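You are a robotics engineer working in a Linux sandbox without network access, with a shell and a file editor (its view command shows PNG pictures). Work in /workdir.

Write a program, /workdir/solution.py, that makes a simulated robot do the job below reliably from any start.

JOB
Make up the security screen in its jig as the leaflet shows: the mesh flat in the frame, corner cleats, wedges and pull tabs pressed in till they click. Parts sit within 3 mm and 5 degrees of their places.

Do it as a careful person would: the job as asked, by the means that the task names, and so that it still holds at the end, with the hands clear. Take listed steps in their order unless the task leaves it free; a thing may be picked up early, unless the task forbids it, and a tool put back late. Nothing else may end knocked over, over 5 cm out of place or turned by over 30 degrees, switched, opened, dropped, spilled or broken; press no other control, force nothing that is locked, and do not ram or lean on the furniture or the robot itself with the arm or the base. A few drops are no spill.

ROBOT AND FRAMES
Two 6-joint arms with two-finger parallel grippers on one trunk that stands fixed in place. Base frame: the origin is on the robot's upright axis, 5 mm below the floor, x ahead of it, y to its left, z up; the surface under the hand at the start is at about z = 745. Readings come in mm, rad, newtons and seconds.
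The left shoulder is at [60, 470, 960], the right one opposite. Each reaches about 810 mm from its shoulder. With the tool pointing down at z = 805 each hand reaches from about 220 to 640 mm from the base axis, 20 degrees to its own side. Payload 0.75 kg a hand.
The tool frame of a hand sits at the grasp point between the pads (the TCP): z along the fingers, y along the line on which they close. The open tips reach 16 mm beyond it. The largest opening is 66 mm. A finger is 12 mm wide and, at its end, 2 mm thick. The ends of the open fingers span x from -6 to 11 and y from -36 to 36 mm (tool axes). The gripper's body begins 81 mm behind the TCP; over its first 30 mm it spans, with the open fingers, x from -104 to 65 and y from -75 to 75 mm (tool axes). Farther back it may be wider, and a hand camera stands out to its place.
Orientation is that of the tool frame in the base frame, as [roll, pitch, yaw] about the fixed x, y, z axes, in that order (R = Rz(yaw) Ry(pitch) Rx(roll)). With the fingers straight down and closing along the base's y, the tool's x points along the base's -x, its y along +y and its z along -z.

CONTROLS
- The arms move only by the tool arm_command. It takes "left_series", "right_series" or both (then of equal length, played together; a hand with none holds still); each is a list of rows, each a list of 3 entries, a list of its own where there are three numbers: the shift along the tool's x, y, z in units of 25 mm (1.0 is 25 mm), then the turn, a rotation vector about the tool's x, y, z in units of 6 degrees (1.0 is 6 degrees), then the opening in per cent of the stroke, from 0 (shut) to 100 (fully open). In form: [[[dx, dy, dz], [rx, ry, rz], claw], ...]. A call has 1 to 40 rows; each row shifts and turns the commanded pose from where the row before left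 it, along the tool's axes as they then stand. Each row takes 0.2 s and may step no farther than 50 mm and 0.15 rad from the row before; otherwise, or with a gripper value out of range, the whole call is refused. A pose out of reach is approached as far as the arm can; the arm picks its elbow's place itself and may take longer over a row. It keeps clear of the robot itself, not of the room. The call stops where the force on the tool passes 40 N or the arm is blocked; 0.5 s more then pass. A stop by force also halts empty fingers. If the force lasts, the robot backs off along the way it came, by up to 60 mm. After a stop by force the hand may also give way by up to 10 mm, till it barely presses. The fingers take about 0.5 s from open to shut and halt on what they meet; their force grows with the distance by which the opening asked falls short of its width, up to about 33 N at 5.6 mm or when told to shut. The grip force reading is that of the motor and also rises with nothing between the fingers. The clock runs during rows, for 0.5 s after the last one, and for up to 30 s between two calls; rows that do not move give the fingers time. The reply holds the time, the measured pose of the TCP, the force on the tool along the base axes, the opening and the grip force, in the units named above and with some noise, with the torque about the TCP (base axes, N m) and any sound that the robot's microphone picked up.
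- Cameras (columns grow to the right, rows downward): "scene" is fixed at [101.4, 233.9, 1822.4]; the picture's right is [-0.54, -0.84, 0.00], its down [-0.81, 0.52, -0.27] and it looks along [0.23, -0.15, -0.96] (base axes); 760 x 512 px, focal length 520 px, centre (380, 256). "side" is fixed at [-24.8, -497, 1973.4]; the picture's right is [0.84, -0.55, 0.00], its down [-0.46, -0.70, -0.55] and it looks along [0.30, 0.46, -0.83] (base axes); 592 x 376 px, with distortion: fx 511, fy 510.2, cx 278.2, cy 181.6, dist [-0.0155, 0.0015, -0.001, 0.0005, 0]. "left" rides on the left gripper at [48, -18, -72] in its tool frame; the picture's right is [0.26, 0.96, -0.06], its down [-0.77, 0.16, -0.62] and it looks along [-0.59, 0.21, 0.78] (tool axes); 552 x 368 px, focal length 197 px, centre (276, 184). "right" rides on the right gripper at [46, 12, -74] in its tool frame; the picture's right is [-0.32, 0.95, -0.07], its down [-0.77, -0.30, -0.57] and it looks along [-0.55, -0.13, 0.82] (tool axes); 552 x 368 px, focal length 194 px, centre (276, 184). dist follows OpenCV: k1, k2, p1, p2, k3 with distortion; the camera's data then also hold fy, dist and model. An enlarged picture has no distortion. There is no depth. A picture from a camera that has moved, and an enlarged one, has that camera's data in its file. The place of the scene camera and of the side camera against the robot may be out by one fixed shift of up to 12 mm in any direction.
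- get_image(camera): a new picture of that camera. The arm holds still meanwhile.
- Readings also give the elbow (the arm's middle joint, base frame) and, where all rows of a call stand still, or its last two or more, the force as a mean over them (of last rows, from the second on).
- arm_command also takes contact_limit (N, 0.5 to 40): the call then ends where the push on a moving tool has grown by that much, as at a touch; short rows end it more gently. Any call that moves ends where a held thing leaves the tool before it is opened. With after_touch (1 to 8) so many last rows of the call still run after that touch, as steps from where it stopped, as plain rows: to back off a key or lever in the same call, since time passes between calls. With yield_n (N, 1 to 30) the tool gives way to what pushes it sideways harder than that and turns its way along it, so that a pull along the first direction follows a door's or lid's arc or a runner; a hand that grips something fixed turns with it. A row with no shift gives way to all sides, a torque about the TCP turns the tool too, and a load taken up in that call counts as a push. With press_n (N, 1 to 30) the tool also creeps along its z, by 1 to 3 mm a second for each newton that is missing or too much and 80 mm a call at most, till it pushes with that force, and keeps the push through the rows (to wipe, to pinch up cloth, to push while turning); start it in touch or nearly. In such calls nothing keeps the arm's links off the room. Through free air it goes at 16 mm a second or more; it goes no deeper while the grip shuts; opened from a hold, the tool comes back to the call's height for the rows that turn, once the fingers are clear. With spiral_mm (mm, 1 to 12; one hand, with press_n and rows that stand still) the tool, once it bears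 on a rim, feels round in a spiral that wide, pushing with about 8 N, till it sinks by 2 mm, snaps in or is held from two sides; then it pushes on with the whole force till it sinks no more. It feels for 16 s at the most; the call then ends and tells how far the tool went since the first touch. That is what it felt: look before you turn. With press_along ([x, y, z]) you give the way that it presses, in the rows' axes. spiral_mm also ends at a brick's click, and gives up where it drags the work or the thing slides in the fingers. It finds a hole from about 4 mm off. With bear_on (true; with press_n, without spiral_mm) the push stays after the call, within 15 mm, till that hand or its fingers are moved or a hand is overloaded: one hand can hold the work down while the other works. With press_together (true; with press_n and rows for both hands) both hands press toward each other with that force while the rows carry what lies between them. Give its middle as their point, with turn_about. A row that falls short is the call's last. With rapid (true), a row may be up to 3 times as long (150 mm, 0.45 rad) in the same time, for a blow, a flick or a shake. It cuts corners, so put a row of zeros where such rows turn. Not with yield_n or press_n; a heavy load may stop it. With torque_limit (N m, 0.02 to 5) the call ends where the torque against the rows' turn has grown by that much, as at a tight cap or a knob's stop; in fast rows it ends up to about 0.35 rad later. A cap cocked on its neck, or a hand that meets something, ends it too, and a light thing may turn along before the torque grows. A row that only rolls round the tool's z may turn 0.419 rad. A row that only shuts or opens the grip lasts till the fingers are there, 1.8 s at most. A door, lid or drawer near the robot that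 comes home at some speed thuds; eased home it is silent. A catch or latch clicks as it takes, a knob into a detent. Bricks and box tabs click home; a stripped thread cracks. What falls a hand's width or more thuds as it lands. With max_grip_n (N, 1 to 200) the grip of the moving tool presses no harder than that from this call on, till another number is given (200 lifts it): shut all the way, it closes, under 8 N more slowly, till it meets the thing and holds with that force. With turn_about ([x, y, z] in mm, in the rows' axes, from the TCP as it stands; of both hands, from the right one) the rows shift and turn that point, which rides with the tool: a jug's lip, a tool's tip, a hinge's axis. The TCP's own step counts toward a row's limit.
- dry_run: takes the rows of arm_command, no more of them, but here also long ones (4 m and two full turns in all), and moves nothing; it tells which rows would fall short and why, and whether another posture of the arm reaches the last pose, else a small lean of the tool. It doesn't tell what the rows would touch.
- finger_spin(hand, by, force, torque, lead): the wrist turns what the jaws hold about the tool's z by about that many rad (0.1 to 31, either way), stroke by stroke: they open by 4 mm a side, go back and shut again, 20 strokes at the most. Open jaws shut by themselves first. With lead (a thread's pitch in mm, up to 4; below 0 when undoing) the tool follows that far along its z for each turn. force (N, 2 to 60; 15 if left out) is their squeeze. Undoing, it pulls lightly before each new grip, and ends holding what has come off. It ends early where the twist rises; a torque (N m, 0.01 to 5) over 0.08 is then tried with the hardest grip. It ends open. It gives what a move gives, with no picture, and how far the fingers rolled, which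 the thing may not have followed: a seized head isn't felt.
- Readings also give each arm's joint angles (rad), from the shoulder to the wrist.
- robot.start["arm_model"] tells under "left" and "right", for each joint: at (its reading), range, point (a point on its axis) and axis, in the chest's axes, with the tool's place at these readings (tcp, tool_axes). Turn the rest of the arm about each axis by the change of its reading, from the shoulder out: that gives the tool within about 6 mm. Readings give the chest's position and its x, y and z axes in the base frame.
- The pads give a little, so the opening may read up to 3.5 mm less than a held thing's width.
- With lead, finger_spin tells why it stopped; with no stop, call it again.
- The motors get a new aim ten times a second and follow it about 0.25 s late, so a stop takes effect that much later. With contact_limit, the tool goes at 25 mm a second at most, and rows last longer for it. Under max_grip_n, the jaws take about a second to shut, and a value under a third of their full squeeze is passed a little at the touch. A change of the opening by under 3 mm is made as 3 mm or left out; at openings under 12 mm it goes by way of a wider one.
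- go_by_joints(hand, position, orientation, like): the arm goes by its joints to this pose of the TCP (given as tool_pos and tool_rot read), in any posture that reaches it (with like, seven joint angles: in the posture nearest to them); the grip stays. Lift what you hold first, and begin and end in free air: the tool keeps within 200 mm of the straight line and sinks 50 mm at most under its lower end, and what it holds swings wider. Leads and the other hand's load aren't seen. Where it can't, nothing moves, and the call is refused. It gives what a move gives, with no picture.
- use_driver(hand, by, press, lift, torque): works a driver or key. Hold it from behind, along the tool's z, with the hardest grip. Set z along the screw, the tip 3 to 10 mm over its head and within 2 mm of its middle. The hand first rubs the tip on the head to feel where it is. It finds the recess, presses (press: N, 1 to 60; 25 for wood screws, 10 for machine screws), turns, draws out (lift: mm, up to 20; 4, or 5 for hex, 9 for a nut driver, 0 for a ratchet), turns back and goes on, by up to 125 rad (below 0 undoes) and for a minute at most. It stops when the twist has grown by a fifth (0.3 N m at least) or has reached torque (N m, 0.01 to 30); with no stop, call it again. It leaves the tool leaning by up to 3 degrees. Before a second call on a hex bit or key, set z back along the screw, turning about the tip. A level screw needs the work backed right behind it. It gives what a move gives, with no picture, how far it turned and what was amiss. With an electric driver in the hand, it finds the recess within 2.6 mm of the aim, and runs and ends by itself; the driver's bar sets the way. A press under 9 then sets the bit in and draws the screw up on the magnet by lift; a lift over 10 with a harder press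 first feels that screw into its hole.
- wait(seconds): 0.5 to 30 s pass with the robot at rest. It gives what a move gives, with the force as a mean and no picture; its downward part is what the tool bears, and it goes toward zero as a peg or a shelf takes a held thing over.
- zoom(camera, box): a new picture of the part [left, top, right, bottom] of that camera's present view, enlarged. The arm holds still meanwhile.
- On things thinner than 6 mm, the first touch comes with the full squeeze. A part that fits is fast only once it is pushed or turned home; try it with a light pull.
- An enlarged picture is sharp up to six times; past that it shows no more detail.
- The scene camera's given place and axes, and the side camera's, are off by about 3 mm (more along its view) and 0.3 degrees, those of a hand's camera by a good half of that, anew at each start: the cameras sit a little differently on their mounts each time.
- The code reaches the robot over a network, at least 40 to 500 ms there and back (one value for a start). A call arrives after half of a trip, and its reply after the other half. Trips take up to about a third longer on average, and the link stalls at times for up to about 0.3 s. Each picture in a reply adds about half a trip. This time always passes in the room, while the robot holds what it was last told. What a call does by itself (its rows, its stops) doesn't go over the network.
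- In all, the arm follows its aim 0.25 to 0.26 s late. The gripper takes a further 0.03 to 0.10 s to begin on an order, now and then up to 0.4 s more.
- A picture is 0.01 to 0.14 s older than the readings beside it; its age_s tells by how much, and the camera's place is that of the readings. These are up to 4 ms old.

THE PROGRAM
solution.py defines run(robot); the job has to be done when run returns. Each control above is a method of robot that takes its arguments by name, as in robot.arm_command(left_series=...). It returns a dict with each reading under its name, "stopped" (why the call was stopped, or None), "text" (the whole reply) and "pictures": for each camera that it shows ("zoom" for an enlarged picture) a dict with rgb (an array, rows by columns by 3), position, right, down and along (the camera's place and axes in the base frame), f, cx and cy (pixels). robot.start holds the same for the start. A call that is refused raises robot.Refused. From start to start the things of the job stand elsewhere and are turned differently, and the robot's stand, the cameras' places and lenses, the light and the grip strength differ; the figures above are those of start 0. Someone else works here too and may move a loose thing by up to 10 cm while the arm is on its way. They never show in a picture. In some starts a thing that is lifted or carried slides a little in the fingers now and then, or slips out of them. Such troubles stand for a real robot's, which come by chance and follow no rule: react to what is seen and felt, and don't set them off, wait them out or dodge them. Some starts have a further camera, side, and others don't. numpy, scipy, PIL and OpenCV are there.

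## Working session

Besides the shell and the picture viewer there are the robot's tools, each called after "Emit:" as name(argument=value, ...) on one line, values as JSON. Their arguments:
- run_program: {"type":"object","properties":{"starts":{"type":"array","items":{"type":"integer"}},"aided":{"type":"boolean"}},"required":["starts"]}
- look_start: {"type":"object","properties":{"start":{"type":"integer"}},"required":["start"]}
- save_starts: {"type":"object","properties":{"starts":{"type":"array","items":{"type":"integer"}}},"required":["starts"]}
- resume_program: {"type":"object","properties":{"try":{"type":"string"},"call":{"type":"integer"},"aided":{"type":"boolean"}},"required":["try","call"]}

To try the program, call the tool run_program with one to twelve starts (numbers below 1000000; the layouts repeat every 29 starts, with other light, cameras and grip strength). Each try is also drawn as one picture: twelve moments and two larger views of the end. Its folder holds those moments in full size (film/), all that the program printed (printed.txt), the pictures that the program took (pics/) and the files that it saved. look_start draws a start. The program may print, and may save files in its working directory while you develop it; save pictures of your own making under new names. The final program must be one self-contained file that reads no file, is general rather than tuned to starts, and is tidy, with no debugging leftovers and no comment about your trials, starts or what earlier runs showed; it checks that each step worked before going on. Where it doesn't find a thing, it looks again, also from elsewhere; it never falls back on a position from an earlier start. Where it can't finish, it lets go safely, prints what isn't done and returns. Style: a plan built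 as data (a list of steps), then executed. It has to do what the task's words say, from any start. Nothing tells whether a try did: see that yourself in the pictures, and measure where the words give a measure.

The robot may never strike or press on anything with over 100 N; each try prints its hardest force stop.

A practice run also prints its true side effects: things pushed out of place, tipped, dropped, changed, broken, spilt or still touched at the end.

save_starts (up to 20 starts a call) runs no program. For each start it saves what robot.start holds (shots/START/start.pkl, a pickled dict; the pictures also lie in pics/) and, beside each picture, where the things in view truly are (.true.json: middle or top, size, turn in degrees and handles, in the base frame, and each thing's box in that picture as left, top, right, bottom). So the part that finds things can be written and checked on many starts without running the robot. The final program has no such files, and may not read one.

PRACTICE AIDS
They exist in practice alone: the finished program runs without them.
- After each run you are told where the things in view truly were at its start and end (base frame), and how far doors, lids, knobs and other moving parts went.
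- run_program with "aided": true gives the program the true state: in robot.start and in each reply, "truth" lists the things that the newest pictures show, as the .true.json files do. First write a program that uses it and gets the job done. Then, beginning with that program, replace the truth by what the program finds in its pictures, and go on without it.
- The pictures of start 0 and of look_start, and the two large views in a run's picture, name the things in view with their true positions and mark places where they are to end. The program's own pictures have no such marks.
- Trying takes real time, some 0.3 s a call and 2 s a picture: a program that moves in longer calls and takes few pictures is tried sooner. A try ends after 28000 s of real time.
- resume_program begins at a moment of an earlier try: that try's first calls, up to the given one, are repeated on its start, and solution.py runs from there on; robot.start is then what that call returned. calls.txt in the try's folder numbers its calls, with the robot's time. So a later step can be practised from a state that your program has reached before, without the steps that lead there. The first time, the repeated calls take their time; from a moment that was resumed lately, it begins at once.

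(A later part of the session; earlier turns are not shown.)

Emit:
run_program(starts=[387,407,409,412,414,416,419,421,424,427,430,433])

```text
start 387: the program ran to its end; ended at 2022 s after 1109 calls; force stops 1, the hardest at 42 N; side effects: none; picture: runs/043_start387/film.png
truly, at the start (base frame, mm): long frame bar middle [403.0, 147.0, 751.0], turned -94.0 degrees; short frame bar middle [528.0, 226.0, 751.0], turned 76.0 degrees; long frame bar middle [474.0, 289.0, 751.0], turned -97.0 degrees; short frame bar middle [609.0, 137.0, 751.0], turned -98.0 degrees; steel mesh sheet middle [579.0, -419.0, 772.0], turned 116.0 degrees; corner cleat middle [352.0, -36.0, 752.0], turned -60.0 degrees; long mesh wedge middle [473.0, -448.0, 760.0], turned -93.0 degrees; corner cleat middle [321.0, 174.0, 752.0], turned 162.0 degrees; short mesh wedge middle [723.0, -388.0, 751.0], turned 63.0 degrees; pull tab middle [376.0, -169.0, 750.0], turned -151.0 degrees; corner cleat middle [329.0, 66.0, 752.0], turned -81.0 degrees; long mesh wedge middle [431.0, -454.0, 760.0], turned -93.0 degrees; corner cleat middle [595.0, -275.0, 752.0], turned -86.0 degrees; short mesh wedge middle [441.0, -286.0, 751.0], turned -10.0 degrees; pull tab middle [393.0, 315.0, 750.0], turned -90.0 degrees; wedge board middle [411.0, -445.0, 752.0], turned -93.0 degrees
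truly, at the end (base frame, mm): long frame bar middle [583.0, -106.0, 763.0], turned 90.0 degrees; short frame bar middle [512.0, -6.0, 763.0], turned -180.0 degrees; long frame bar middle [441.0, -107.0, 763.0], turned -90.0 degrees; short frame bar middle [513.0, -207.0, 763.0], turned 0.0 degrees; steel mesh sheet middle [513.0, -107.0, 768.0], turned 90.0 degrees; corner cleat middle [447.0, -201.0, 770.0], turned -90.0 degrees; long mesh wedge middle [447.0, -107.0, 770.0], turned -90.0 degrees; corner cleat middle [577.0, -11.0, 770.0], turned 90.0 degrees; short mesh wedge middle [512.0, -12.0, 770.0], turned 0.0 degrees; pull tab middle [512.0, 3.0, 776.0], turned 0.0 degrees; corner cleat middle [447.0, -12.0, 770.0], turned -179.0 degrees; long mesh wedge middle [577.0, -106.0, 770.0], turned -89.0 degrees; corner cleat middle [578.0, -201.0, 770.0], turned 1.0 degrees; short mesh wedge middle [513.0, -201.0, 770.0], turned 0.0 degrees; pull tab middle [513.0, -216.0, 776.0], turned 0.0 degrees; wedge board middle [407.0, -446.0, 752.0], turned -93.0 degrees
right short bar: the short bar has been moved along its length
right short bar: the short bar slipped out of the fingers
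near long wedge: the long wedge was missed by the fingers
left short wedge: the right arm does not reach that far
left short wedge: the right arm does not reach that far
right pull tab: the tab was missed by the fingers
right pull tab: the tab was missed by the fingers
The screen is made up.

start 407: the program ran to its end; ended at 2306 s after 1374 calls; force stops 1, the hardest at 42 N; side effects: none; picture: runs/043_start407/film.png
truly, at the start (base frame, mm): long frame bar middle [493.0, 303.0, 748.0], turned -98.0 degrees; short frame bar middle [563.0, 285.0, 748.0], turned 74.0 degrees; long frame bar middle [668.0, 284.0, 748.0], turned -92.0 degrees; short frame bar middle [376.0, 269.0, 748.0], turned -73.0 degrees; steel mesh sheet middle [599.0, -198.0, 770.0], turned -120.0 degrees; corner cleat middle [348.0, 444.0, 748.0], turned 139.0 degrees; long mesh wedge middle [466.0, -270.0, 757.0], turned -75.0 degrees; corner cleat middle [380.0, 41.0, 748.0], turned 116.0 degrees; short mesh wedge middle [390.0, -291.0, 757.0], turned 105.0 degrees; pull tab middle [313.0, 42.0, 747.0], turned -80.0 degrees; corner cleat middle [323.0, 258.0, 748.0], turned -85.0 degrees; long mesh wedge middle [428.0, -281.0, 757.0], turned -75.0 degrees; corner cleat middle [325.0, 177.0, 748.0], turned -179.0 degrees; short mesh wedge middle [353.0, -105.0, 748.0], turned 37.0 degrees; pull tab middle [377.0, 108.0, 747.0], turned 97.0 degrees; wedge board middle [409.0, -286.0, 748.0], turned -75.0 degrees
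truly, at the end (base frame, mm): long frame bar middle [594.0, 15.0, 759.0], turned 95.0 degrees; short frame bar middle [517.0, 105.0, 759.0], turned -175.0 degrees; long frame bar middle [458.0, 3.0, 759.0], turned -85.0 degrees; short frame bar middle [534.0, -88.0, 759.0], turned 5.0 degrees; steel mesh sheet middle [525.0, 8.0, 764.0], turned -85.0 degrees; corner cleat middle [472.0, -88.0, 766.0], turned -85.0 degrees; long mesh wedge middle [464.0, 3.0, 766.0], turned 95.0 degrees; corner cleat middle [596.0, -77.0, 766.0], turned 5.0 degrees; short mesh wedge middle [518.0, 99.0, 766.0], turned -175.0 degrees; pull tab middle [516.0, 113.0, 772.0], turned -175.0 degrees; corner cleat middle [455.0, 94.0, 766.0], turned -175.0 degrees; long mesh wedge middle [588.0, 14.0, 766.0], turned 95.0 degrees; corner cleat middle [580.0, 105.0, 766.0], turned 96.0 degrees; short mesh wedge middle [534.0, -82.0, 766.0], turned 5.0 degrees; pull tab middle [535.0, -97.0, 772.0], turned 5.0 degrees
right short bar: the short bar does not go in
mesh: the mesh does not drop into its recess
The screen is made up.

start 409: the program ran to its end; ended at 1446 s after 848 calls; force stops 1, the hardest at 43 N; side effects: none; picture: runs/043_start409/film.png
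truly, at the start (base frame, mm): long frame bar middle [632.0, 350.0, 756.0], turned -99.0 degrees; short frame bar middle [506.0, 390.0, 756.0], turned 74.0 degrees; long frame bar middle [398.0, 356.0, 756.0], turned 74.0 degrees; short frame bar middle [325.0, 328.0, 756.0], turned -113.0 degrees; steel mesh sheet middle [532.0, -178.0, 775.0], turned -65.0 degrees; corner cleat middle [315.0, 549.0, 757.0], turned -100.0 degrees; long mesh wedge middle [372.0, -280.0, 765.0], turned -102.0 degrees; corner cleat middle [579.0, 29.0, 757.0], turned 59.0 degrees; short mesh wedge middle [294.0, -263.0, 765.0], turned 78.0 degrees; pull tab middle [279.0, 170.0, 756.0], turned -10.0 degrees; corner cleat middle [241.0, 224.0, 757.0], turned 84.0 degrees; long mesh wedge middle [333.0, -272.0, 765.0], turned -102.0 degrees; corner cleat middle [261.0, -64.0, 757.0], turned -32.0 degrees; short mesh wedge middle [267.0, -140.0, 756.0], turned 171.0 degrees; pull tab middle [255.0, 468.0, 756.0], turned 52.0 degrees; wedge board middle [313.0, -267.0, 757.0], turned -102.0 degrees
truly, at the end (base frame, mm): long frame bar middle [374.0, 63.0, 768.0], turned -93.0 degrees; short frame bar middle [448.0, 157.0, 768.0], turned 177.0 degrees; long frame bar middle [511.0, 56.0, 768.0], turned 87.0 degrees; short frame bar middle [437.0, -38.0, 768.0], turned -3.0 degrees; steel mesh sheet middle [442.0, 59.0, 773.0], turned -93.0 degrees; corner cleat middle [375.0, -29.0, 775.0], turned -93.0 degrees; long mesh wedge middle [506.0, 56.0, 775.0], turned 87.0 degrees; corner cleat middle [385.0, 155.0, 775.0], turned 177.0 degrees; short mesh wedge middle [448.0, 151.0, 775.0], turned 177.0 degrees; pull tab middle [437.0, -47.0, 781.0], turned -3.0 degrees; corner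 cleat middle [511.0, 148.0, 775.0], turned 87.0 degrees; long mesh wedge middle [380.0, 63.0, 775.0], turned -93.0 degrees; corner cleat middle [501.0, -36.0, 775.0], turned -3.0 degrees; short mesh wedge middle [438.0, -32.0, 775.0], turned -3.0 degrees; pull tab middle [449.0, 166.0, 781.0], turned -3.0 degrees; pull handle box middle [225.0, -876.0, 764.0], turned -95.0 degrees
far long wedge: the long wedge slipped out of the fingers
The screen is made up.

start 412: the program ran to its end; ended at 1804 s after 909 calls; force stops 1, the hardest at 43 N; side effects: none; picture: runs/043_start412/film.png
truly, at the start (base frame, mm): long frame bar middle [717.0, 412.0, 749.0], turned 21.0 degrees; short frame bar middle [440.0, 340.0, 749.0], turned 99.0 degrees; long frame bar middle [358.0, 385.0, 749.0], turned 85.0 degrees; short frame bar middle [495.0, 377.0, 749.0], turned 102.0 degrees; steel mesh sheet middle [601.0, -210.0, 770.0], turned 113.0 degrees; corner cleat middle [268.0, 486.0, 750.0], turned -76.0 degrees; long mesh wedge middle [482.0, -243.0, 759.0], turned -87.0 degrees; corner cleat middle [284.0, 388.0, 750.0], turned -62.0 degrees; short mesh wedge middle [392.0, -247.0, 759.0], turned 93.0 degrees; pull tab middle [311.0, 85.0, 748.0], turned 40.0 degrees; corner cleat middle [281.0, 303.0, 750.0], turned -167.0 degrees; long mesh wedge middle [437.0, -245.0, 759.0], turned -87.0 degrees; corner cleat middle [290.0, 179.0, 750.0], turned 30.0 degrees; short mesh wedge middle [346.0, -249.0, 759.0], turned 93.0 degrees; pull tab middle [327.0, 0.0, 748.0], turned -53.0 degrees; wedge board middle [414.0, -246.0, 750.0], turned -87.0 degrees
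truly, at the end (base frame, mm): long frame bar middle [428.0, 73.0, 762.0], turned -85.0 degrees; short frame bar middle [515.0, -31.0, 762.0], turned 5.0 degrees; long frame bar middle [584.0, 86.0, 762.0], turned 95.0 degrees; short frame bar middle [497.0, 189.0, 762.0], turned -175.0 degrees; steel mesh sheet middle [505.0, 80.0, 768.0], turned 95.0 degrees; corner cleat middle [426.0, 177.0, 770.0], turned -175.0 degrees; long mesh wedge middle [577.0, 85.0, 770.0], turned -85.0 degrees; corner cleat middle [443.0, -30.0, 770.0], turned -85.0 degrees; short mesh wedge middle [514.0, -24.0, 770.0], turned 5.0 degrees; pull tab middle [516.0, -41.0, 777.0], turned -175.0 degrees; corner cleat middle [586.0, -18.0, 770.0], turned 5.0 degrees; long mesh wedge middle [434.0, 74.0, 770.0], turned -85.0 degrees; corner cleat middle [569.0, 189.0, 770.0], turned 95.0 degrees; short mesh wedge middle [497.0, 183.0, 770.0], turned 5.0 degrees; pull tab middle [496.0, 200.0, 777.0], turned -175.0 degrees; pull handle box middle [416.0, -877.0, 755.0], turned -87.0 degrees
The screen is made up.

start 414: the program ran to its end; ended at 1540 s after 672 calls; force stops 1, the hardest at 45 N; side effects: none; picture: runs/043_start414/film.png
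truly, at the start (base frame, mm): long frame bar middle [570.0, 437.0, 743.0], turned -93.0 degrees; short frame bar middle [505.0, 291.0, 743.0], turned 86.0 degrees; long frame bar middle [700.0, 468.0, 743.0], turned -61.0 degrees; short frame bar middle [398.0, 334.0, 743.0], turned -84.0 degrees; steel mesh sheet middle [670.0, -277.0, 763.0], turned 71.0 degrees; corner cleat middle [345.0, 523.0, 744.0], turned -177.0 degrees; long mesh wedge middle [525.0, -281.0, 753.0], turned -88.0 degrees; corner cleat middle [337.0, 365.0, 744.0], turned -119.0 degrees; short mesh wedge middle [380.0, -40.0, 744.0], turned -42.0 degrees; pull tab middle [322.0, -120.0, 743.0], turned -106.0 degrees; corner cleat middle [338.0, 268.0, 744.0], turned -63.0 degrees; long mesh wedge middle [481.0, -282.0, 753.0], turned -88.0 degrees; corner cleat middle [337.0, 164.0, 744.0], turned 16.0 degrees; short mesh wedge middle [334.0, -238.0, 744.0], turned 102.0 degrees; pull tab middle [375.0, -154.0, 743.0], turned -162.0 degrees; wedge board middle [458.0, -283.0, 744.0], turned -88.0 degrees
truly, at the end (base frame, mm): long frame bar middle [614.0, 51.0, 756.0], turned 96.0 degrees; short frame bar middle [549.0, -65.0, 756.0], turned 6.0 degrees; long frame bar middle [462.0, 34.0, 756.0], turned -84.0 degrees; short frame bar middle [527.0, 150.0, 756.0], turned -174.0 degrees; steel mesh sheet middle [537.0, 43.0, 763.0], turned 95.0 degrees; corner cleat middle [479.0, -67.0, 763.0], turned -84.0 degrees; long mesh wedge middle [525.0, -281.0, 753.0], turned -88.0 degrees; corner cleat middle [597.0, 152.0, 763.0], turned 96.0 degrees; short mesh wedge middle [380.0, -40.0, 744.0], turned -42.0 degrees; pull tab middle [322.0, -120.0, 743.0], turned -106.0 degrees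; corner cleat middle [458.0, 137.0, 763.0], turned -174.0 degrees; long mesh wedge middle [481.0, -282.0, 753.0], turned -88.0 degrees; corner cleat middle [618.0, -52.0, 763.0], turned 6.0 degrees; short mesh wedge middle [334.0, -238.0, 744.0], turned 102.0 degrees; pull tab middle [375.0, -154.0, 743.0], turned -162.0 degrees
mesh: the mesh does not drop into its recess
mesh: the mesh is not where it was
mesh: the mesh is not where it was
mesh: the mesh is not where it was
mesh: the mesh is not where it was
mesh: the mesh is not where it was
mesh: the mesh is not where it was
mesh: no hand can take the mesh as it lies
mesh: no hand can take the mesh as it lies
mesh: no hand can take the mesh as it lies
mesh: no hand can take the mesh as it lies
mesh: no hand can take the mesh as it lies
mesh: no hand can take the mesh as it lies
mesh: no hand can take the mesh as it lies
mesh: no hand can take the mesh as it lies
mesh: no hand can take the mesh as it lies
mesh: no hand can take the mesh as it lies
mesh: no hand can take the mesh as it lies
mesh: no hand can take the mesh as it lies
mesh: no hand can take the mesh as it lies
mesh: no hand can take the mesh as it lies
mesh: no hand can take the mesh as it lies
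mesh: no hand can take the mesh as it lies
mesh: no hand can take the mesh as it lies
mesh: no hand can take the mesh as it lies
mesh: no hand can take the mesh as it lies
mesh: no hand can take the mesh as it lies
Giving up: it has not worked after many attempts.
Not done: mesh, far long wedge, near long wedge, right short wedge, left short wedge, left pull tab, right pull tab

start 416: the program ran to its end; ended at 1482 s after 917 calls; force stops 0; side effects: none; picture: runs/043_start416/film.png
truly, at the start (base frame, mm): long frame bar middle [403.0, 147.0, 751.0], turned -94.0 degrees; short frame bar middle [528.0, 226.0, 751.0], turned 76.0 degrees; long frame bar middle [474.0, 289.0, 751.0], turned -97.0 degrees; short frame bar middle [609.0, 137.0, 751.0], turned -98.0 degrees; steel mesh sheet middle [579.0, -419.0, 772.0], turned 116.0 degrees; corner cleat middle [352.0, -36.0, 752.0], turned -60.0 degrees; long mesh wedge middle [473.0, -448.0, 760.0], turned -93.0 degrees; corner cleat middle [321.0, 174.0, 752.0], turned 162.0 degrees; short mesh wedge middle [723.0, -388.0, 751.0], turned 63.0 degrees; pull tab middle [376.0, -169.0, 750.0], turned -151.0 degrees; corner cleat middle [329.0, 66.0, 752.0], turned -81.0 degrees; long mesh wedge middle [431.0, -454.0, 760.0], turned -93.0 degrees; corner cleat middle [595.0, -275.0, 752.0], turned -86.0 degrees; short mesh wedge middle [441.0, -286.0, 751.0], turned -10.0 degrees; pull tab middle [393.0, 315.0, 750.0], turned -90.0 degrees; wedge board middle [411.0, -445.0, 752.0], turned -93.0 degrees
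truly, at the end (base frame, mm): long frame bar middle [583.0, -106.0, 763.0], turned 90.0 degrees; short frame bar middle [511.0, -6.0, 763.0], turned -180.0 degrees; long frame bar middle [441.0, -107.0, 763.0], turned -90.0 degrees; short frame bar middle [513.0, -207.0, 763.0], turned 0.0 degrees; steel mesh sheet middle [512.0, -106.0, 768.0], turned 90.0 degrees; corner cleat middle [447.0, -201.0, 770.0], turned -90.0 degrees; long mesh wedge middle [447.0, -107.0, 770.0], turned 90.0 degrees; corner cleat middle [577.0, -12.0, 770.0], turned 90.0 degrees; short mesh wedge middle [511.0, -12.0, 770.0], turned 0.0 degrees; pull tab middle [511.0, 3.0, 776.0], turned 0.0 degrees; corner cleat middle [446.0, -12.0, 770.0], turned -180.0 degrees; long mesh wedge middle [577.0, -106.0, 770.0], turned -90.0 degrees; corner cleat middle [578.0, -201.0, 770.0], turned 0.0 degrees; short mesh wedge middle [513.0, -201.0, 770.0], turned 0.0 degrees; pull tab middle [513.0, -216.0, 776.0], turned 0.0 degrees; wedge board middle [408.0, -445.0, 752.0], turned -93.0 degrees
left short bar: the short bar slipped out of the fingers
near right cleat: the cleat slipped out of the fingers
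near left cleat: the cleat is not where it was
The screen is made up.

start 419: the program ran to its end; ended at 1713 s after 987 calls; force stops 3, the hardest at 44 N; side effects: none; picture: runs/043_start419/film.png
truly, at the start (base frame, mm): long frame bar middle [511.0, 313.0, 750.0], turned -89.0 degrees; short frame bar middle [617.0, 254.0, 750.0], turned -69.0 degrees; long frame bar middle [438.0, 332.0, 750.0], turned -86.0 degrees; short frame bar middle [381.0, 292.0, 750.0], turned -84.0 degrees; steel mesh sheet middle [601.0, -311.0, 768.0], turned -70.0 degrees; corner cleat middle [309.0, 463.0, 751.0], turned 97.0 degrees; long mesh wedge middle [461.0, -313.0, 760.0], turned -86.0 degrees; corner cleat middle [623.0, -141.0, 751.0], turned -43.0 degrees; short mesh wedge middle [354.0, -170.0, 751.0], turned -70.0 degrees; pull tab middle [299.0, -177.0, 750.0], turned -80.0 degrees; corner cleat middle [306.0, 224.0, 751.0], turned 109.0 degrees; long mesh wedge middle [418.0, -316.0, 760.0], turned -86.0 degrees; corner cleat middle [293.0, 100.0, 751.0], turned 171.0 degrees; short mesh wedge middle [293.0, -328.0, 751.0], turned -93.0 degrees; pull tab middle [324.0, -16.0, 750.0], turned -135.0 degrees; wedge board middle [396.0, -317.0, 751.0], turned -86.0 degrees
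truly, at the end (base frame, mm): long frame bar middle [425.0, 6.0, 762.0], turned -86.0 degrees; short frame bar middle [506.0, -94.0, 762.0], turned 4.0 degrees; long frame bar middle [574.0, 16.0, 762.0], turned 94.0 degrees; short frame bar middle [493.0, 116.0, 762.0], turned -176.0 degrees; steel mesh sheet middle [499.0, 11.0, 768.0], turned -86.0 degrees; corner cleat middle [438.0, -93.0, 770.0], turned -86.0 degrees; long mesh wedge middle [568.0, 15.0, 770.0], turned -86.0 degrees; corner cleat middle [574.0, -84.0, 770.0], turned 4.0 degrees; short mesh wedge middle [506.0, -88.0, 770.0], turned -176.0 degrees; pull tab middle [507.0, -104.0, 777.0], turned -176.0 degrees; corner cleat middle [425.0, 106.0, 770.0], turned -176.0 degrees; long mesh wedge middle [432.0, 7.0, 770.0], turned -86.0 degrees; corner cleat middle [562.0, 114.0, 770.0], turned 94.0 degrees; short mesh wedge middle [493.0, 110.0, 770.0], turned -176.0 degrees; pull tab middle [492.0, 126.0, 777.0], turned -177.0 degrees
right short bar: the short bar slipped out of the fingers
near left cleat: the cleat is not where it was
left short wedge: no short wedge is to be found
The screen is made up.

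start 421: the program ran to its end; ended at 1499 s after 892 calls; force stops 0; side effects: none; picture: runs/043_start421/film.png
truly, at the start (base frame, mm): long frame bar middle [354.0, 329.0, 749.0], turned -91.0 degrees; short frame bar middle [422.0, 266.0, 749.0], turned 78.0 degrees; long frame bar middle [607.0, 293.0, 749.0], turned 83.0 degrees; short frame bar middle [506.0, 333.0, 749.0], turned -107.0 degrees; steel mesh sheet middle [558.0, -296.0, 769.0], turned -89.0 degrees; corner cleat middle [353.0, 507.0, 750.0], turned -91.0 degrees; long mesh wedge middle [397.0, -246.0, 758.0], turned -107.0 degrees; corner cleat middle [252.0, 357.0, 750.0], turned -158.0 degrees; short mesh wedge middle [271.0, -18.0, 750.0], turned -76.0 degrees; pull tab middle [347.0, -70.0, 749.0], turned 93.0 degrees; corner cleat middle [276.0, 474.0, 750.0], turned -7.0 degrees; long mesh wedge middle [359.0, -235.0, 758.0], turned -107.0 degrees; corner cleat middle [289.0, 200.0, 750.0], turned -89.0 degrees; short mesh wedge middle [283.0, -212.0, 758.0], turned 73.0 degrees; pull tab middle [320.0, -4.0, 749.0], turned 10.0 degrees; wedge board middle [340.0, -229.0, 750.0], turned -107.0 degrees
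truly, at the end (base frame, mm): long frame bar middle [530.0, 46.0, 760.0], turned 92.0 degrees; short frame bar middle [465.0, -52.0, 760.0], turned 2.0 degrees; long frame bar middle [395.0, 42.0, 760.0], turned -88.0 degrees; short frame bar middle [459.0, 140.0, 760.0], turned -178.0 degrees; steel mesh sheet middle [462.0, 44.0, 766.0], turned -88.0 degrees; corner cleat middle [527.0, -44.0, 767.0], turned 2.0 degrees; long mesh wedge middle [524.0, 46.0, 768.0], turned -88.0 degrees; corner cleat middle [403.0, -48.0, 767.0], turned -88.0 degrees; short mesh wedge middle [465.0, -46.0, 768.0], turned -178.0 degrees; pull tab middle [465.0, -60.0, 773.0], turned -178.0 degrees; corner cleat middle [397.0, 133.0, 767.0], turned -178.0 degrees; long mesh wedge middle [400.0, 43.0, 768.0], turned -88.0 degrees; corner cleat middle [522.0, 136.0, 767.0], turned 92.0 degrees; short mesh wedge middle [460.0, 134.0, 768.0], turned -178.0 degrees; pull tab middle [459.0, 149.0, 773.0], turned -178.0 degrees; pull handle box middle [321.0, -906.0, 756.0], turned -90.0 degrees
right short wedge: the short wedge was missed by the fingers
The screen is made up.

start 424: the program ran to its end; ended at 8071 s after 4221 calls; force stops 0; side effects: none; picture: runs/043_start424/film.png
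truly, at the start (base frame, mm): long frame bar middle [684.0, 375.0, 752.0], turned 56.0 degrees; short frame bar middle [498.0, 233.0, 752.0], turned -82.0 degrees; long frame bar middle [551.0, 296.0, 752.0], turned -75.0 degrees; short frame bar middle [405.0, 278.0, 752.0], turned -71.0 degrees; steel mesh sheet middle [614.0, -315.0, 771.0], turned -106.0 degrees; corner cleat middle [408.0, 431.0, 752.0], turned 132.0 degrees; long mesh wedge middle [482.0, -303.0, 761.0], turned -80.0 degrees; corner cleat middle [359.0, 198.0, 752.0], turned -87.0 degrees; short mesh wedge middle [402.0, -316.0, 761.0], turned 100.0 degrees; pull tab middle [387.0, 36.0, 751.0], turned -144.0 degrees; corner cleat middle [359.0, 109.0, 752.0], turned -147.0 degrees; long mesh wedge middle [442.0, -310.0, 761.0], turned -80.0 degrees; corner cleat middle [397.0, -47.0, 752.0], turned -137.0 degrees; short mesh wedge middle [414.0, -162.0, 752.0], turned -17.0 degrees; pull tab middle [335.0, -2.0, 751.0], turned -102.0 degrees; wedge board middle [422.0, -313.0, 753.0], turned -80.0 degrees
truly, at the end (base frame, mm): long frame bar middle [659.0, -503.0, 762.0], turned 64.0 degrees; short frame bar middle [540.0, 94.0, 763.0], turned -179.0 degrees; long frame bar middle [611.0, -3.0, 763.0], turned 91.0 degrees; short frame bar middle [409.0, -27.0, 761.0], turned -164.0 degrees; steel mesh sheet middle [541.0, -10.0, 766.0], turned -89.0 degrees; corner cleat middle [476.0, 86.0, 770.0], turned -179.0 degrees; long mesh wedge middle [482.0, -303.0, 761.0], turned -80.0 degrees; corner cleat middle [603.0, 90.0, 770.0], turned 91.0 degrees; short mesh wedge middle [402.0, -316.0, 761.0], turned 100.0 degrees; pull tab middle [387.0, 36.0, 751.0], turned -144.0 degrees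; corner cleat middle [705.0, -422.0, 768.0], turned 64.0 degrees; long mesh wedge middle [442.0, -310.0, 761.0], turned -80.0 degrees; corner cleat middle [349.0, -50.0, 760.0], turned -164.0 degrees; short mesh wedge middle [414.0, -162.0, 752.0], turned -17.0 degrees; pull tab middle [335.0, -2.0, 751.0], turned -102.0 degrees; pull handle box middle [398.0, -954.0, 759.0], turned -91.0 degrees
far long bar: the left arm does not reach that far
mesh: the right arm did not get where it was sent
mesh: the right arm did not get where it was sent
mesh: the right arm did not get where it was sent
mesh: the mesh does not drop into its recess
mesh: the mesh does not drop into its recess
mesh: the mesh does not drop into its recess
mesh: the mesh does not drop into its recess
mesh: the mesh does not drop into its recess
mesh: the mesh does not drop into its recess
mesh: the mesh does not drop into its recess
mesh: the mesh does not drop into its recess
mesh: the mesh does not drop into its recess
mesh: the mesh does not drop into its recess
mesh: the mesh does not drop into its recess
mesh: the mesh does not drop into its recess
mesh: the mesh does not drop into its recess
mesh: the mesh does not drop into its recess
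mesh: the mesh does not drop into its recess
mesh: the mesh does not drop into its recess
mesh: the mesh does not drop into its recess
mesh: the mesh does not drop into its recess
mesh: the mesh does not drop into its recess
mesh: the mesh does not drop into its recess
mesh: the mesh does not drop into its recess
mesh: the mesh does not drop into its recess
mesh: the mesh does not drop into its recess
mesh: the mesh does not drop into its recess
Giving up: it has not worked after many attempts.
Not done: mesh, far long wedge, near long wedge, right short wedge, left short wedge, left pull tab, right pull tab

start 427: the program ran to its end; ended at 1383 s after 853 calls; force stops 2, the hardest at 42 N; side effects: none; picture: runs/043_start427/film.png
truly, at the start (base frame, mm): long frame bar middle [567.0, 236.0, 740.0], turned -108.0 degrees; short frame bar middle [421.0, 249.0, 740.0], turned -85.0 degrees; long frame bar middle [487.0, 285.0, 740.0], turned -94.0 degrees; short frame bar middle [342.0, 206.0, 740.0], turned -76.0 degrees; steel mesh sheet middle [578.0, -356.0, 758.0], turned -85.0 degrees; corner cleat middle [245.0, 403.0, 741.0], turned 98.0 degrees; long mesh wedge middle [465.0, -385.0, 750.0], turned -89.0 degrees; corner cleat middle [266.0, 201.0, 741.0], turned -15.0 degrees; short mesh wedge middle [326.0, -253.0, 741.0], turned 149.0 degrees; pull tab middle [439.0, -234.0, 740.0], turned -45.0 degrees; corner cleat middle [284.0, 88.0, 741.0], turned 107.0 degrees; long mesh wedge middle [421.0, -386.0, 750.0], turned -89.0 degrees; corner cleat middle [295.0, -10.0, 741.0], turned 141.0 degrees; short mesh wedge middle [332.0, -387.0, 750.0], turned 91.0 degrees; pull tab middle [661.0, -120.0, 740.0], turned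 95.0 degrees; wedge board middle [399.0, -386.0, 741.0], turned -89.0 degrees
truly, at the end (base frame, mm): long frame bar middle [411.0, -63.0, 753.0], turned -84.0 degrees; short frame bar middle [497.0, -162.0, 753.0], turned 6.0 degrees; long frame bar middle [562.0, -47.0, 753.0], turned 96.0 degrees; short frame bar middle [476.0, 53.0, 753.0], turned -174.0 degrees; steel mesh sheet middle [486.0, -54.0, 759.0], turned -84.0 degrees; corner cleat middle [407.0, 39.0, 761.0], turned -174.0 degrees; long mesh wedge middle [556.0, -48.0, 761.0], turned -84.0 degrees; corner cleat middle [546.0, 53.0, 761.0], turned 96.0 degrees; short mesh wedge middle [497.0, -156.0, 761.0], turned 6.0 degrees; pull tab middle [475.0, 62.0, 767.0], turned 6.0 degrees; corner cleat middle [427.0, -163.0, 761.0], turned -84.0 degrees; long mesh wedge middle [417.0, -62.0, 761.0], turned 96.0 degrees; corner cleat middle [566.0, -149.0, 761.0], turned 6.0 degrees; short mesh wedge middle [477.0, 46.0, 761.0], turned -174.0 degrees; pull tab middle [498.0, -172.0, 767.0], turned -174.0 degrees
The screen is made up.

start 430: the program ran to its end; ended at 1444 s after 893 calls; force stops 1, the hardest at 46 N; side effects: none; picture: runs/043_start430/film.png
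truly, at the start (base frame, mm): long frame bar middle [680.0, 325.0, 748.0], turned -102.0 degrees; short frame bar middle [549.0, 326.0, 748.0], turned -87.0 degrees; long frame bar middle [461.0, 330.0, 748.0], turned -82.0 degrees; short frame bar middle [406.0, 281.0, 748.0], turned -85.0 degrees; steel mesh sheet middle [573.0, -274.0, 767.0], turned -78.0 degrees; corner cleat middle [341.0, 343.0, 749.0], turned -73.0 degrees; long mesh wedge middle [422.0, -312.0, 757.0], turned -70.0 degrees; corner cleat middle [275.0, 290.0, 749.0], turned -5.0 degrees; short mesh wedge middle [594.0, -126.0, 749.0], turned -176.0 degrees; pull tab middle [281.0, -19.0, 748.0], turned 32.0 degrees; corner cleat middle [278.0, 171.0, 749.0], turned -19.0 degrees; long mesh wedge middle [386.0, -332.0, 757.0], turned -70.0 degrees; corner cleat middle [584.0, 181.0, 749.0], turned -52.0 degrees; short mesh wedge middle [308.0, -355.0, 757.0], turned 110.0 degrees; pull tab middle [366.0, -142.0, 748.0], turned -121.0 degrees; wedge board middle [365.0, -334.0, 749.0], turned -70.0 degrees
truly, at the end (base frame, mm): long frame bar middle [407.0, 11.0, 760.0], turned -88.0 degrees; short frame bar middle [473.0, 112.0, 760.0], turned -178.0 degrees; long frame bar middle [547.0, 17.0, 760.0], turned 92.0 degrees; short frame bar middle [481.0, -85.0, 760.0], turned 2.0 degrees; steel mesh sheet middle [476.0, 13.0, 765.0], turned -88.0 degrees; corner cleat middle [545.0, -76.0, 767.0], turned 2.0 degrees; long mesh wedge middle [541.0, 16.0, 767.0], turned -88.0 degrees; corner cleat middle [409.0, 103.0, 767.0], turned -178.0 degrees; short mesh wedge middle [473.0, 106.0, 767.0], turned 2.0 degrees; pull tab middle [482.0, -94.0, 773.0], turned -178.0 degrees; corner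 cleat middle [537.0, 109.0, 767.0], turned 92.0 degrees; long mesh wedge middle [413.0, 11.0, 767.0], turned -88.0 degrees; corner cleat middle [417.0, -82.0, 767.0], turned -88.0 degrees; short mesh wedge middle [481.0, -79.0, 767.0], turned -178.0 degrees; pull tab middle [472.0, 121.0, 773.0], turned -178.0 degrees; pull handle box middle [348.0, -938.0, 754.0], turned -90.0 degrees
near long wedge: the long wedge slipped out of the fingers
The screen is made up.

start 433: the program ran to its end; ended at 1406 s after 904 calls; force stops 0; side effects: none; picture: runs/043_start433/film.png
truly, at the start (base frame, mm): long frame bar middle [568.0, 243.0, 753.0], turned -92.0 degrees; short frame bar middle [643.0, 244.0, 753.0], turned 81.0 degrees; long frame bar middle [360.0, 237.0, 753.0], turned -91.0 degrees; short frame bar middle [511.0, 280.0, 753.0], turned -86.0 degrees; steel mesh sheet middle [664.0, -350.0, 773.0], turned 90.0 degrees; corner cleat middle [236.0, 240.0, 754.0], turned 12.0 degrees; long mesh wedge middle [480.0, -393.0, 763.0], turned -93.0 degrees; corner cleat middle [334.0, 26.0, 754.0], turned -175.0 degrees; short mesh wedge middle [468.0, -227.0, 754.0], turned 17.0 degrees; pull tab middle [650.0, -211.0, 753.0], turned -31.0 degrees; corner cleat middle [418.0, 286.0, 754.0], turned 4.0 degrees; long mesh wedge middle [438.0, -391.0, 763.0], turned -93.0 degrees; corner cleat middle [336.0, -255.0, 754.0], turned 170.0 degrees; short mesh wedge middle [355.0, -387.0, 763.0], turned 87.0 degrees; pull tab middle [318.0, -99.0, 753.0], turned -39.0 degrees; wedge board middle [417.0, -390.0, 754.0], turned -93.0 degrees
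truly, at the end (base frame, mm): long frame bar middle [434.0, -38.0, 765.0], turned -86.0 degrees; short frame bar middle [514.0, -134.0, 765.0], turned 4.0 degrees; long frame bar middle [578.0, -27.0, 765.0], turned 94.0 degrees; short frame bar middle [499.0, 69.0, 765.0], turned -175.0 degrees; steel mesh sheet middle [505.0, -32.0, 771.0], turned 94.0 degrees; corner cleat middle [433.0, 58.0, 772.0], turned -175.0 degrees; long mesh wedge middle [572.0, -28.0, 773.0], turned -86.0 degrees; corner cleat middle [448.0, -134.0, 773.0], turned -86.0 degrees; short mesh wedge middle [514.0, -128.0, 773.0], turned 4.0 degrees; pull tab middle [515.0, -144.0, 779.0], turned -176.0 degrees; corner cleat middle [565.0, 68.0, 773.0], turned 94.0 degrees; long mesh wedge middle [441.0, -38.0, 773.0], turned 94.0 degrees; corner cleat middle [580.0, -123.0, 772.0], turned 4.0 degrees; short mesh wedge middle [499.0, 63.0, 773.0], turned 5.0 degrees; pull tab middle [498.0, 78.0, 779.0], turned 5.0 degrees
The screen is made up.
```

```bash
cd /workdir; for d in runs/043_*; do echo -n "$(basename $d):$(ls $d/pics/*.png | wc -l):$(date -u -r $d/printed.txt +%H%M) "; done; echo; for s in 414 424 407; do echo == $s; ls runs/043_start$s/pics/*.png | sed 's|.*/||; s|.png||' | sort -n | awk -F_ '$1>=380 {printf "%s%s ", $1, substr($2,1,1)}' | cut -c1-900; echo; done; ls runs/043_start424 runs/043_start424/film; head -3 runs/043_start424/calls.txt | cut -c1-300; sed -n '/^def sheet_grips/,/^def strain/p;/^def sheet_move/,/^# ---/p' src/g_plan.py
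```

```text
043_start387:267:0758 043_start407:275:0804 043_start409:207:0750 043_start412:229:0755 043_start414:223:0748 043_start416:228:0750 043_start419:298:0756 043_start421:217:0751 043_start424:646:0934 043_start427:211:0749 043_start430:265:0750 043_start433:221:0748 
== 414
390s 393l 395l 400l 402l 406l 409l 413l 415l 419l 423l 430l 433l 438r 447s 450l 453l 457l 459l 464l 468l 476l 479l 481l 492l 494l 506s 509r 512r 520r 522r 530r 535z 536s 539r 543s 544z 547r 551s 552z 555r 559s 560z 563r 567s 568z 571r 575s 576z 579r 583s 584z 587r 591s 594r 598s 601r 605s 608r 612s 615r 619s 622r 626s 629r 633s 636r 640s 643r 647s 650r 654s 657r 661s 664r 668s 671r 675s 678r 682s 685r 689s 692r 696s 699r 703s 706r 710s 713r 717s 720r 

== 424
382r 386r 388r 392r 399s 402l 405l 409l 411l 415l 419l 429s 432r 434r 442r 444r 452r 456z 460l 470z 474l 488z 493l 503z 508r 520s 521z 525r 534s 535z 538r 546s 547z 550r 558z 562r 571z 574l 587z 591l 607z 611l 626z 629l 640z 644l 659z 663l 674z 677r 690z 694r 707s 708z 711l 724z 727l 741z 745r 754z 757l 771z 774r 788z 791l 805z 808r 817z 820l 834z 837r 845z 848l 863s 864z 867l 878z 881r 891z 894l 908z 911r 921z 924l 938z 941r 952z 956l 968z 971l 984z 987r 997z 1000l 1015s 1016z 1019l 1030z 1033r 1046z 1049l 1063z 1067r 1075z 1078l 1091z 1094r 1106z 1109l 1122z 1126r 1137z 1140l 1154z 1157r 1168s 1169z 1172l 1185z 1188r 1199z 1202l 1214z 1217r 1229z 1233l 1247z 1250r 1261z 1264l 1278z 1281r 1293z 1297l 1310z 1313r 1325s 1326z 1329l 1342z 1345r 1354z 1357l 1370z 1373r 1381z 1384l 1397z 1400r 1411z 1414l 1427z 1430l 1443z 1446r 1456z 1459l 1476s 1477z 1480l 1492z 1495r 1506z 1509l 1523z 152

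== 407
411r 414r 418r 420r 424r 455r 460r 462r 470s 471z 472z 473z 474z 477r 479r 491r 493r 506r 508r 514r 516r 525r 529r 536r 540r 542s 543z 546l 549l 553l 555l 558l 561l 565l 575s 578r 580r 584r 587r 592r 598r 606r 609r 611r 624s 627l 629l 633l 635l 638l 642l 649l 652l 657r 666s 669l 671l 675l 677l 682l 687l 696s 699r 701r 709r 711r 718r 723z 727r 744z 748r 761z 764l 777z 782r 794z 797r 810z 815l 825z 829l 847z 851r 863z 866r 876z 879l 893s 894z 897l 907z 911r 923z 928r 938z 941l 954z 958r 970z 971s 974r 978r 984r 986r 989r 998l 1002l 1007l 1009l 1014l 1020l 1049l 1056l 1059l 1061l 1069s 1070z 1071z 1074r 1076r 1084r 1086r 1093r 1124r 1132s 1133z 1134z 1135z 1136z 1139r 1141r 1145r 1147r 1152r 1154r 1158r 1188r 1195r 1198r 1200r 1211s 1214r 1217r 1222r 1224r 1226r 1235l 1237l 1241l 1244l 1249l 1280l 1286l 1289l 1292l 1303s 1306l 1309l 1313l 1315l 1317l 1322l 1324l 1328l 1330l 1332l 1339l 1341

runs/043_start424:
calls.txt
film
film.png
pics
printed.txt
solution.py

runs/043_start424/film:
00_0s.png
01_259s.png
02_751s.png
03_1314s.png
04_2094s.png
05_2896s.png
06_4149s.png
07_4798s.png
08_5401s.png
09_6006s.png
10_6893s.png
11_8071s.png
1 0.9 s go_by_joints
2 5.6 s arm_command
3 6.5 s go_by_joints
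def sheet_grips(shape):
    """Grips on the faces of the mesh, best where it juts out farthest from its rest; over a cleat it's let go higher."""
    (x, y, z), grips = shape.high, []
    shares, swings = both_ways(0.4, 0.62, 0.8), both_ways(18, 28, 36, 43, 50)
    spots = [(x, y * share, 180, 0) for share in shares] + [(x * share, y, 270, 3) for share in shares]
    for (*spot, inward, cost), swing, flip, way in itertools.product(spots, swings, SIDES, (0, np.pi)):
        pose = (turn(way * Z) @ shift(*spot, z / 2) @ turn((inward + swing) * DEG * Z) @ turn(np.pi / 2 * Y)
                @ turn(flip * np.pi / 2 * Z) @ shift(BITE * Z - TIP))
        cost += (inv(pose)[0, 3] / 60) ** 2 + (swing / 70) ** 2
        if (np.abs(apply(pose, TIP)[:2]) < (x - 7, y - 7)).all():
            grips += [Grip(pose, z, GAPES[0] + 16, 0.0, cost - dig / 9, dig) for dig in (0, -4.5, -9)]
    return grips


def sheet_path(body, grip, in_frame):
    """Tool poses from outside a lying sheet's edge to where the lower finger has tilted the sheet into the grip.

    The gripper is too broad to lie level this near the table, so it starts steeply and flattens as the edge rises.
    """
    flat = body.pose @ grip.pose
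    edge, way = apply(flat, TIP - BITE * Z), unit(flat[:3, 2] * (1, 1, 0))
    beyond, axis = (corners_of(body) - edge) @ way, np.cross(Z, way)
    steeper = grip.steeper[in_frame]
    lever, lift, slope, slant = ((beyond.max(), 13 - grip.dig, SLOPE + steeper, 0.0) if in_frame
                                 else (beyond.mean() + 45, 0.0, SLOPE, steeper))
    path = [shift((1 - share) * lift * Z) @ turn(share * slope * axis, edge + lever * way)
            @ turn(((1 - share) * (STEEP + steeper / 2) + share * slant) * axis, edge)
            @ shift((gape - grip.width) / 2 * Z) @ flat for share, gape in zip(np.linspace(0, 1, len(GAPES)), GAPES)]
    return [shift(-28 * way) @ path[0], *path]


def strain(arm, poses):
def sheet_move(bench, arms, things, seat, shunned):
    """The best move that takes the mesh to its seat; None if there is none."""
    def approach(arm, grip, body, in_frame):
        """The cost, extra steepness and last pose of the best path to where the sheet lies."""
        paths = np.array([sheet_path(body, grip._replace(steeper=(extra, extra)), in_frame) for extra in STEEPER])
        costs = strain(arm, paths.reshape(-1, 4, 4)).reshape(len(paths), -1).max(1) + STEEPER / (18 * DEG)
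        opening = GAPES[0] if in_frame else grip.opening
        return next(((costs[k], STEEPER[k], paths[k, -1]) for k in np.argsort(costs) if costs[k] < np.inf
                     and all(hand_fits(pose, opening, bench.bodies(thing)) for pose in paths[k])), None)

    (thing,), best = things, None
    for grip, arm in itertools.product(sorted(wary(sheet_grips(thing.kind.shape), shunned), key=COST), arms):
        taking = (not best or grip.cost < best.cost) and approach(arm, grip, thing.body, False)
        for goal in alike(thing.kind, seat) if taking else ():
            laying = approach(arm, grip, Body(thing.kind.shape, goal), True)
            if laying:
                costs, steeper, ends = map(np.array, zip(taking, laying))
                sway = np.linalg.norm((arm.calibration.tool(arm.joints_for(ends).mean(0)) - ends.mean(0))[2, :3])
                cost = grip.cost + costs.sum() + 20 * sway ** 2
                best = cheapest([best, Move(cost, arm, thing, grip._replace(steeper=tuple(steeper)), goal, 'spread')])
    return best


def attitude(move):
    """The goal of the load, tilted as little as the arm's reach asks for, given how it now sits in the fingers."""
    _, arm, thing, grip, goal, _ = move
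    tip, corners = apply(goal @ inv(arm.load_in_tool), TIP), apply(goal, thing.kind.shape.corners)
    tip[2] = corners[:, 2].min()
    angles, axes = both_ways(0.4, 1.2, 2.9, 5, 7.5, 10, 13, 16, 20, 24, 28, 33), DEG * turn(heading(goal) * Z)[:3, :2]
    tilts = np.array([turn(axes @ pair, tip) for pair in itertools.product(angles, angles)])
    tilts = tilts[strain(arm, tilts @ goal @ inv(arm.load_in_tool)) < min(strain(arm, goal @ grip.pose), 2.5) + 2]
    if not len(tilts):
        raise Trouble(f'the arm cannot get the {thing.kind.name} there as it is held')
    tilt = min(tilts, key=lambda tilt: np.ptp((apply(tilt, corners) - corners)[:, 2]))
    return shift((corners.min(0) - apply(tilt, corners).min(0)) * Z) @ tilt @ goal


def viewpoint(arm, point, height):
    """A tool pose this high above the point from which the hand's camera sees it."""
    x, y = (point - SHOULDERS[arm.side])[:2]
    out = np.clip(np.hypot(x, y) + 20, 250, 600)
    return (shift(*SHOULDERS[arm.side][:2], point[2] + height) @ turn(np.arctan2(y, x) * Z) @ shift(out * X)
            @ turn(-max(out - 520, 0) / 400 * Y) @ DOWN)


def route(arm, goal, obstacles):
    """The lowest way through the air to above the goal, as legs for the arm."""
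    carried = [Body(GRIPPER, np.eye(4)), Body(finger_shape(round(max(arm.width, arm.opening))), np.eye(4))]
    carried += [Body(arm.load.kind.shape, arm.load_in_tool)] if arm.load else []

    def lowest(pose):
        return min(apply(pose, corners_of(body))[:, 2].min() for body in carried) - TABLE_HEIGHT

    def room(pose):
        return min(lowest(pose) - 15, *(gap(Body(shape, pose @ place), obstacles) for shape, place in carried))

    trials = []
    for rank, (height, hump, fold) in enumerate(ARCHES):
        up, over = (arm.joints_for(shift(max(height - lowest(pose), 0) * Z) @ pose) for pose in (arm.pose, goal))
        middle = np.clip((up + over) / 2 + (0, -0.6 * fold - hump, fold, 0, -0.4 * fold, 0), JOINT_LOW, JOINT_HIGH)
        samples = np.vstack([np.linspace(up, middle, 8), np.linspace(middle, over, 8)[1:]])
        least = min(plinth_room(arm.side, samples).min() + 10, *(room(arm.calibration.tool(joints)) for joints in samples))
        trials.append((min(least, 15) - 0.4 * rank, up, middle, over))
        if least > 15:
            break
    _, up, middle, over = max(trials, key=lambda trial: trial[0])
    return [(up, Arm.BRISK), (middle, Arm.FAST), (over, Arm.FAST)]
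```

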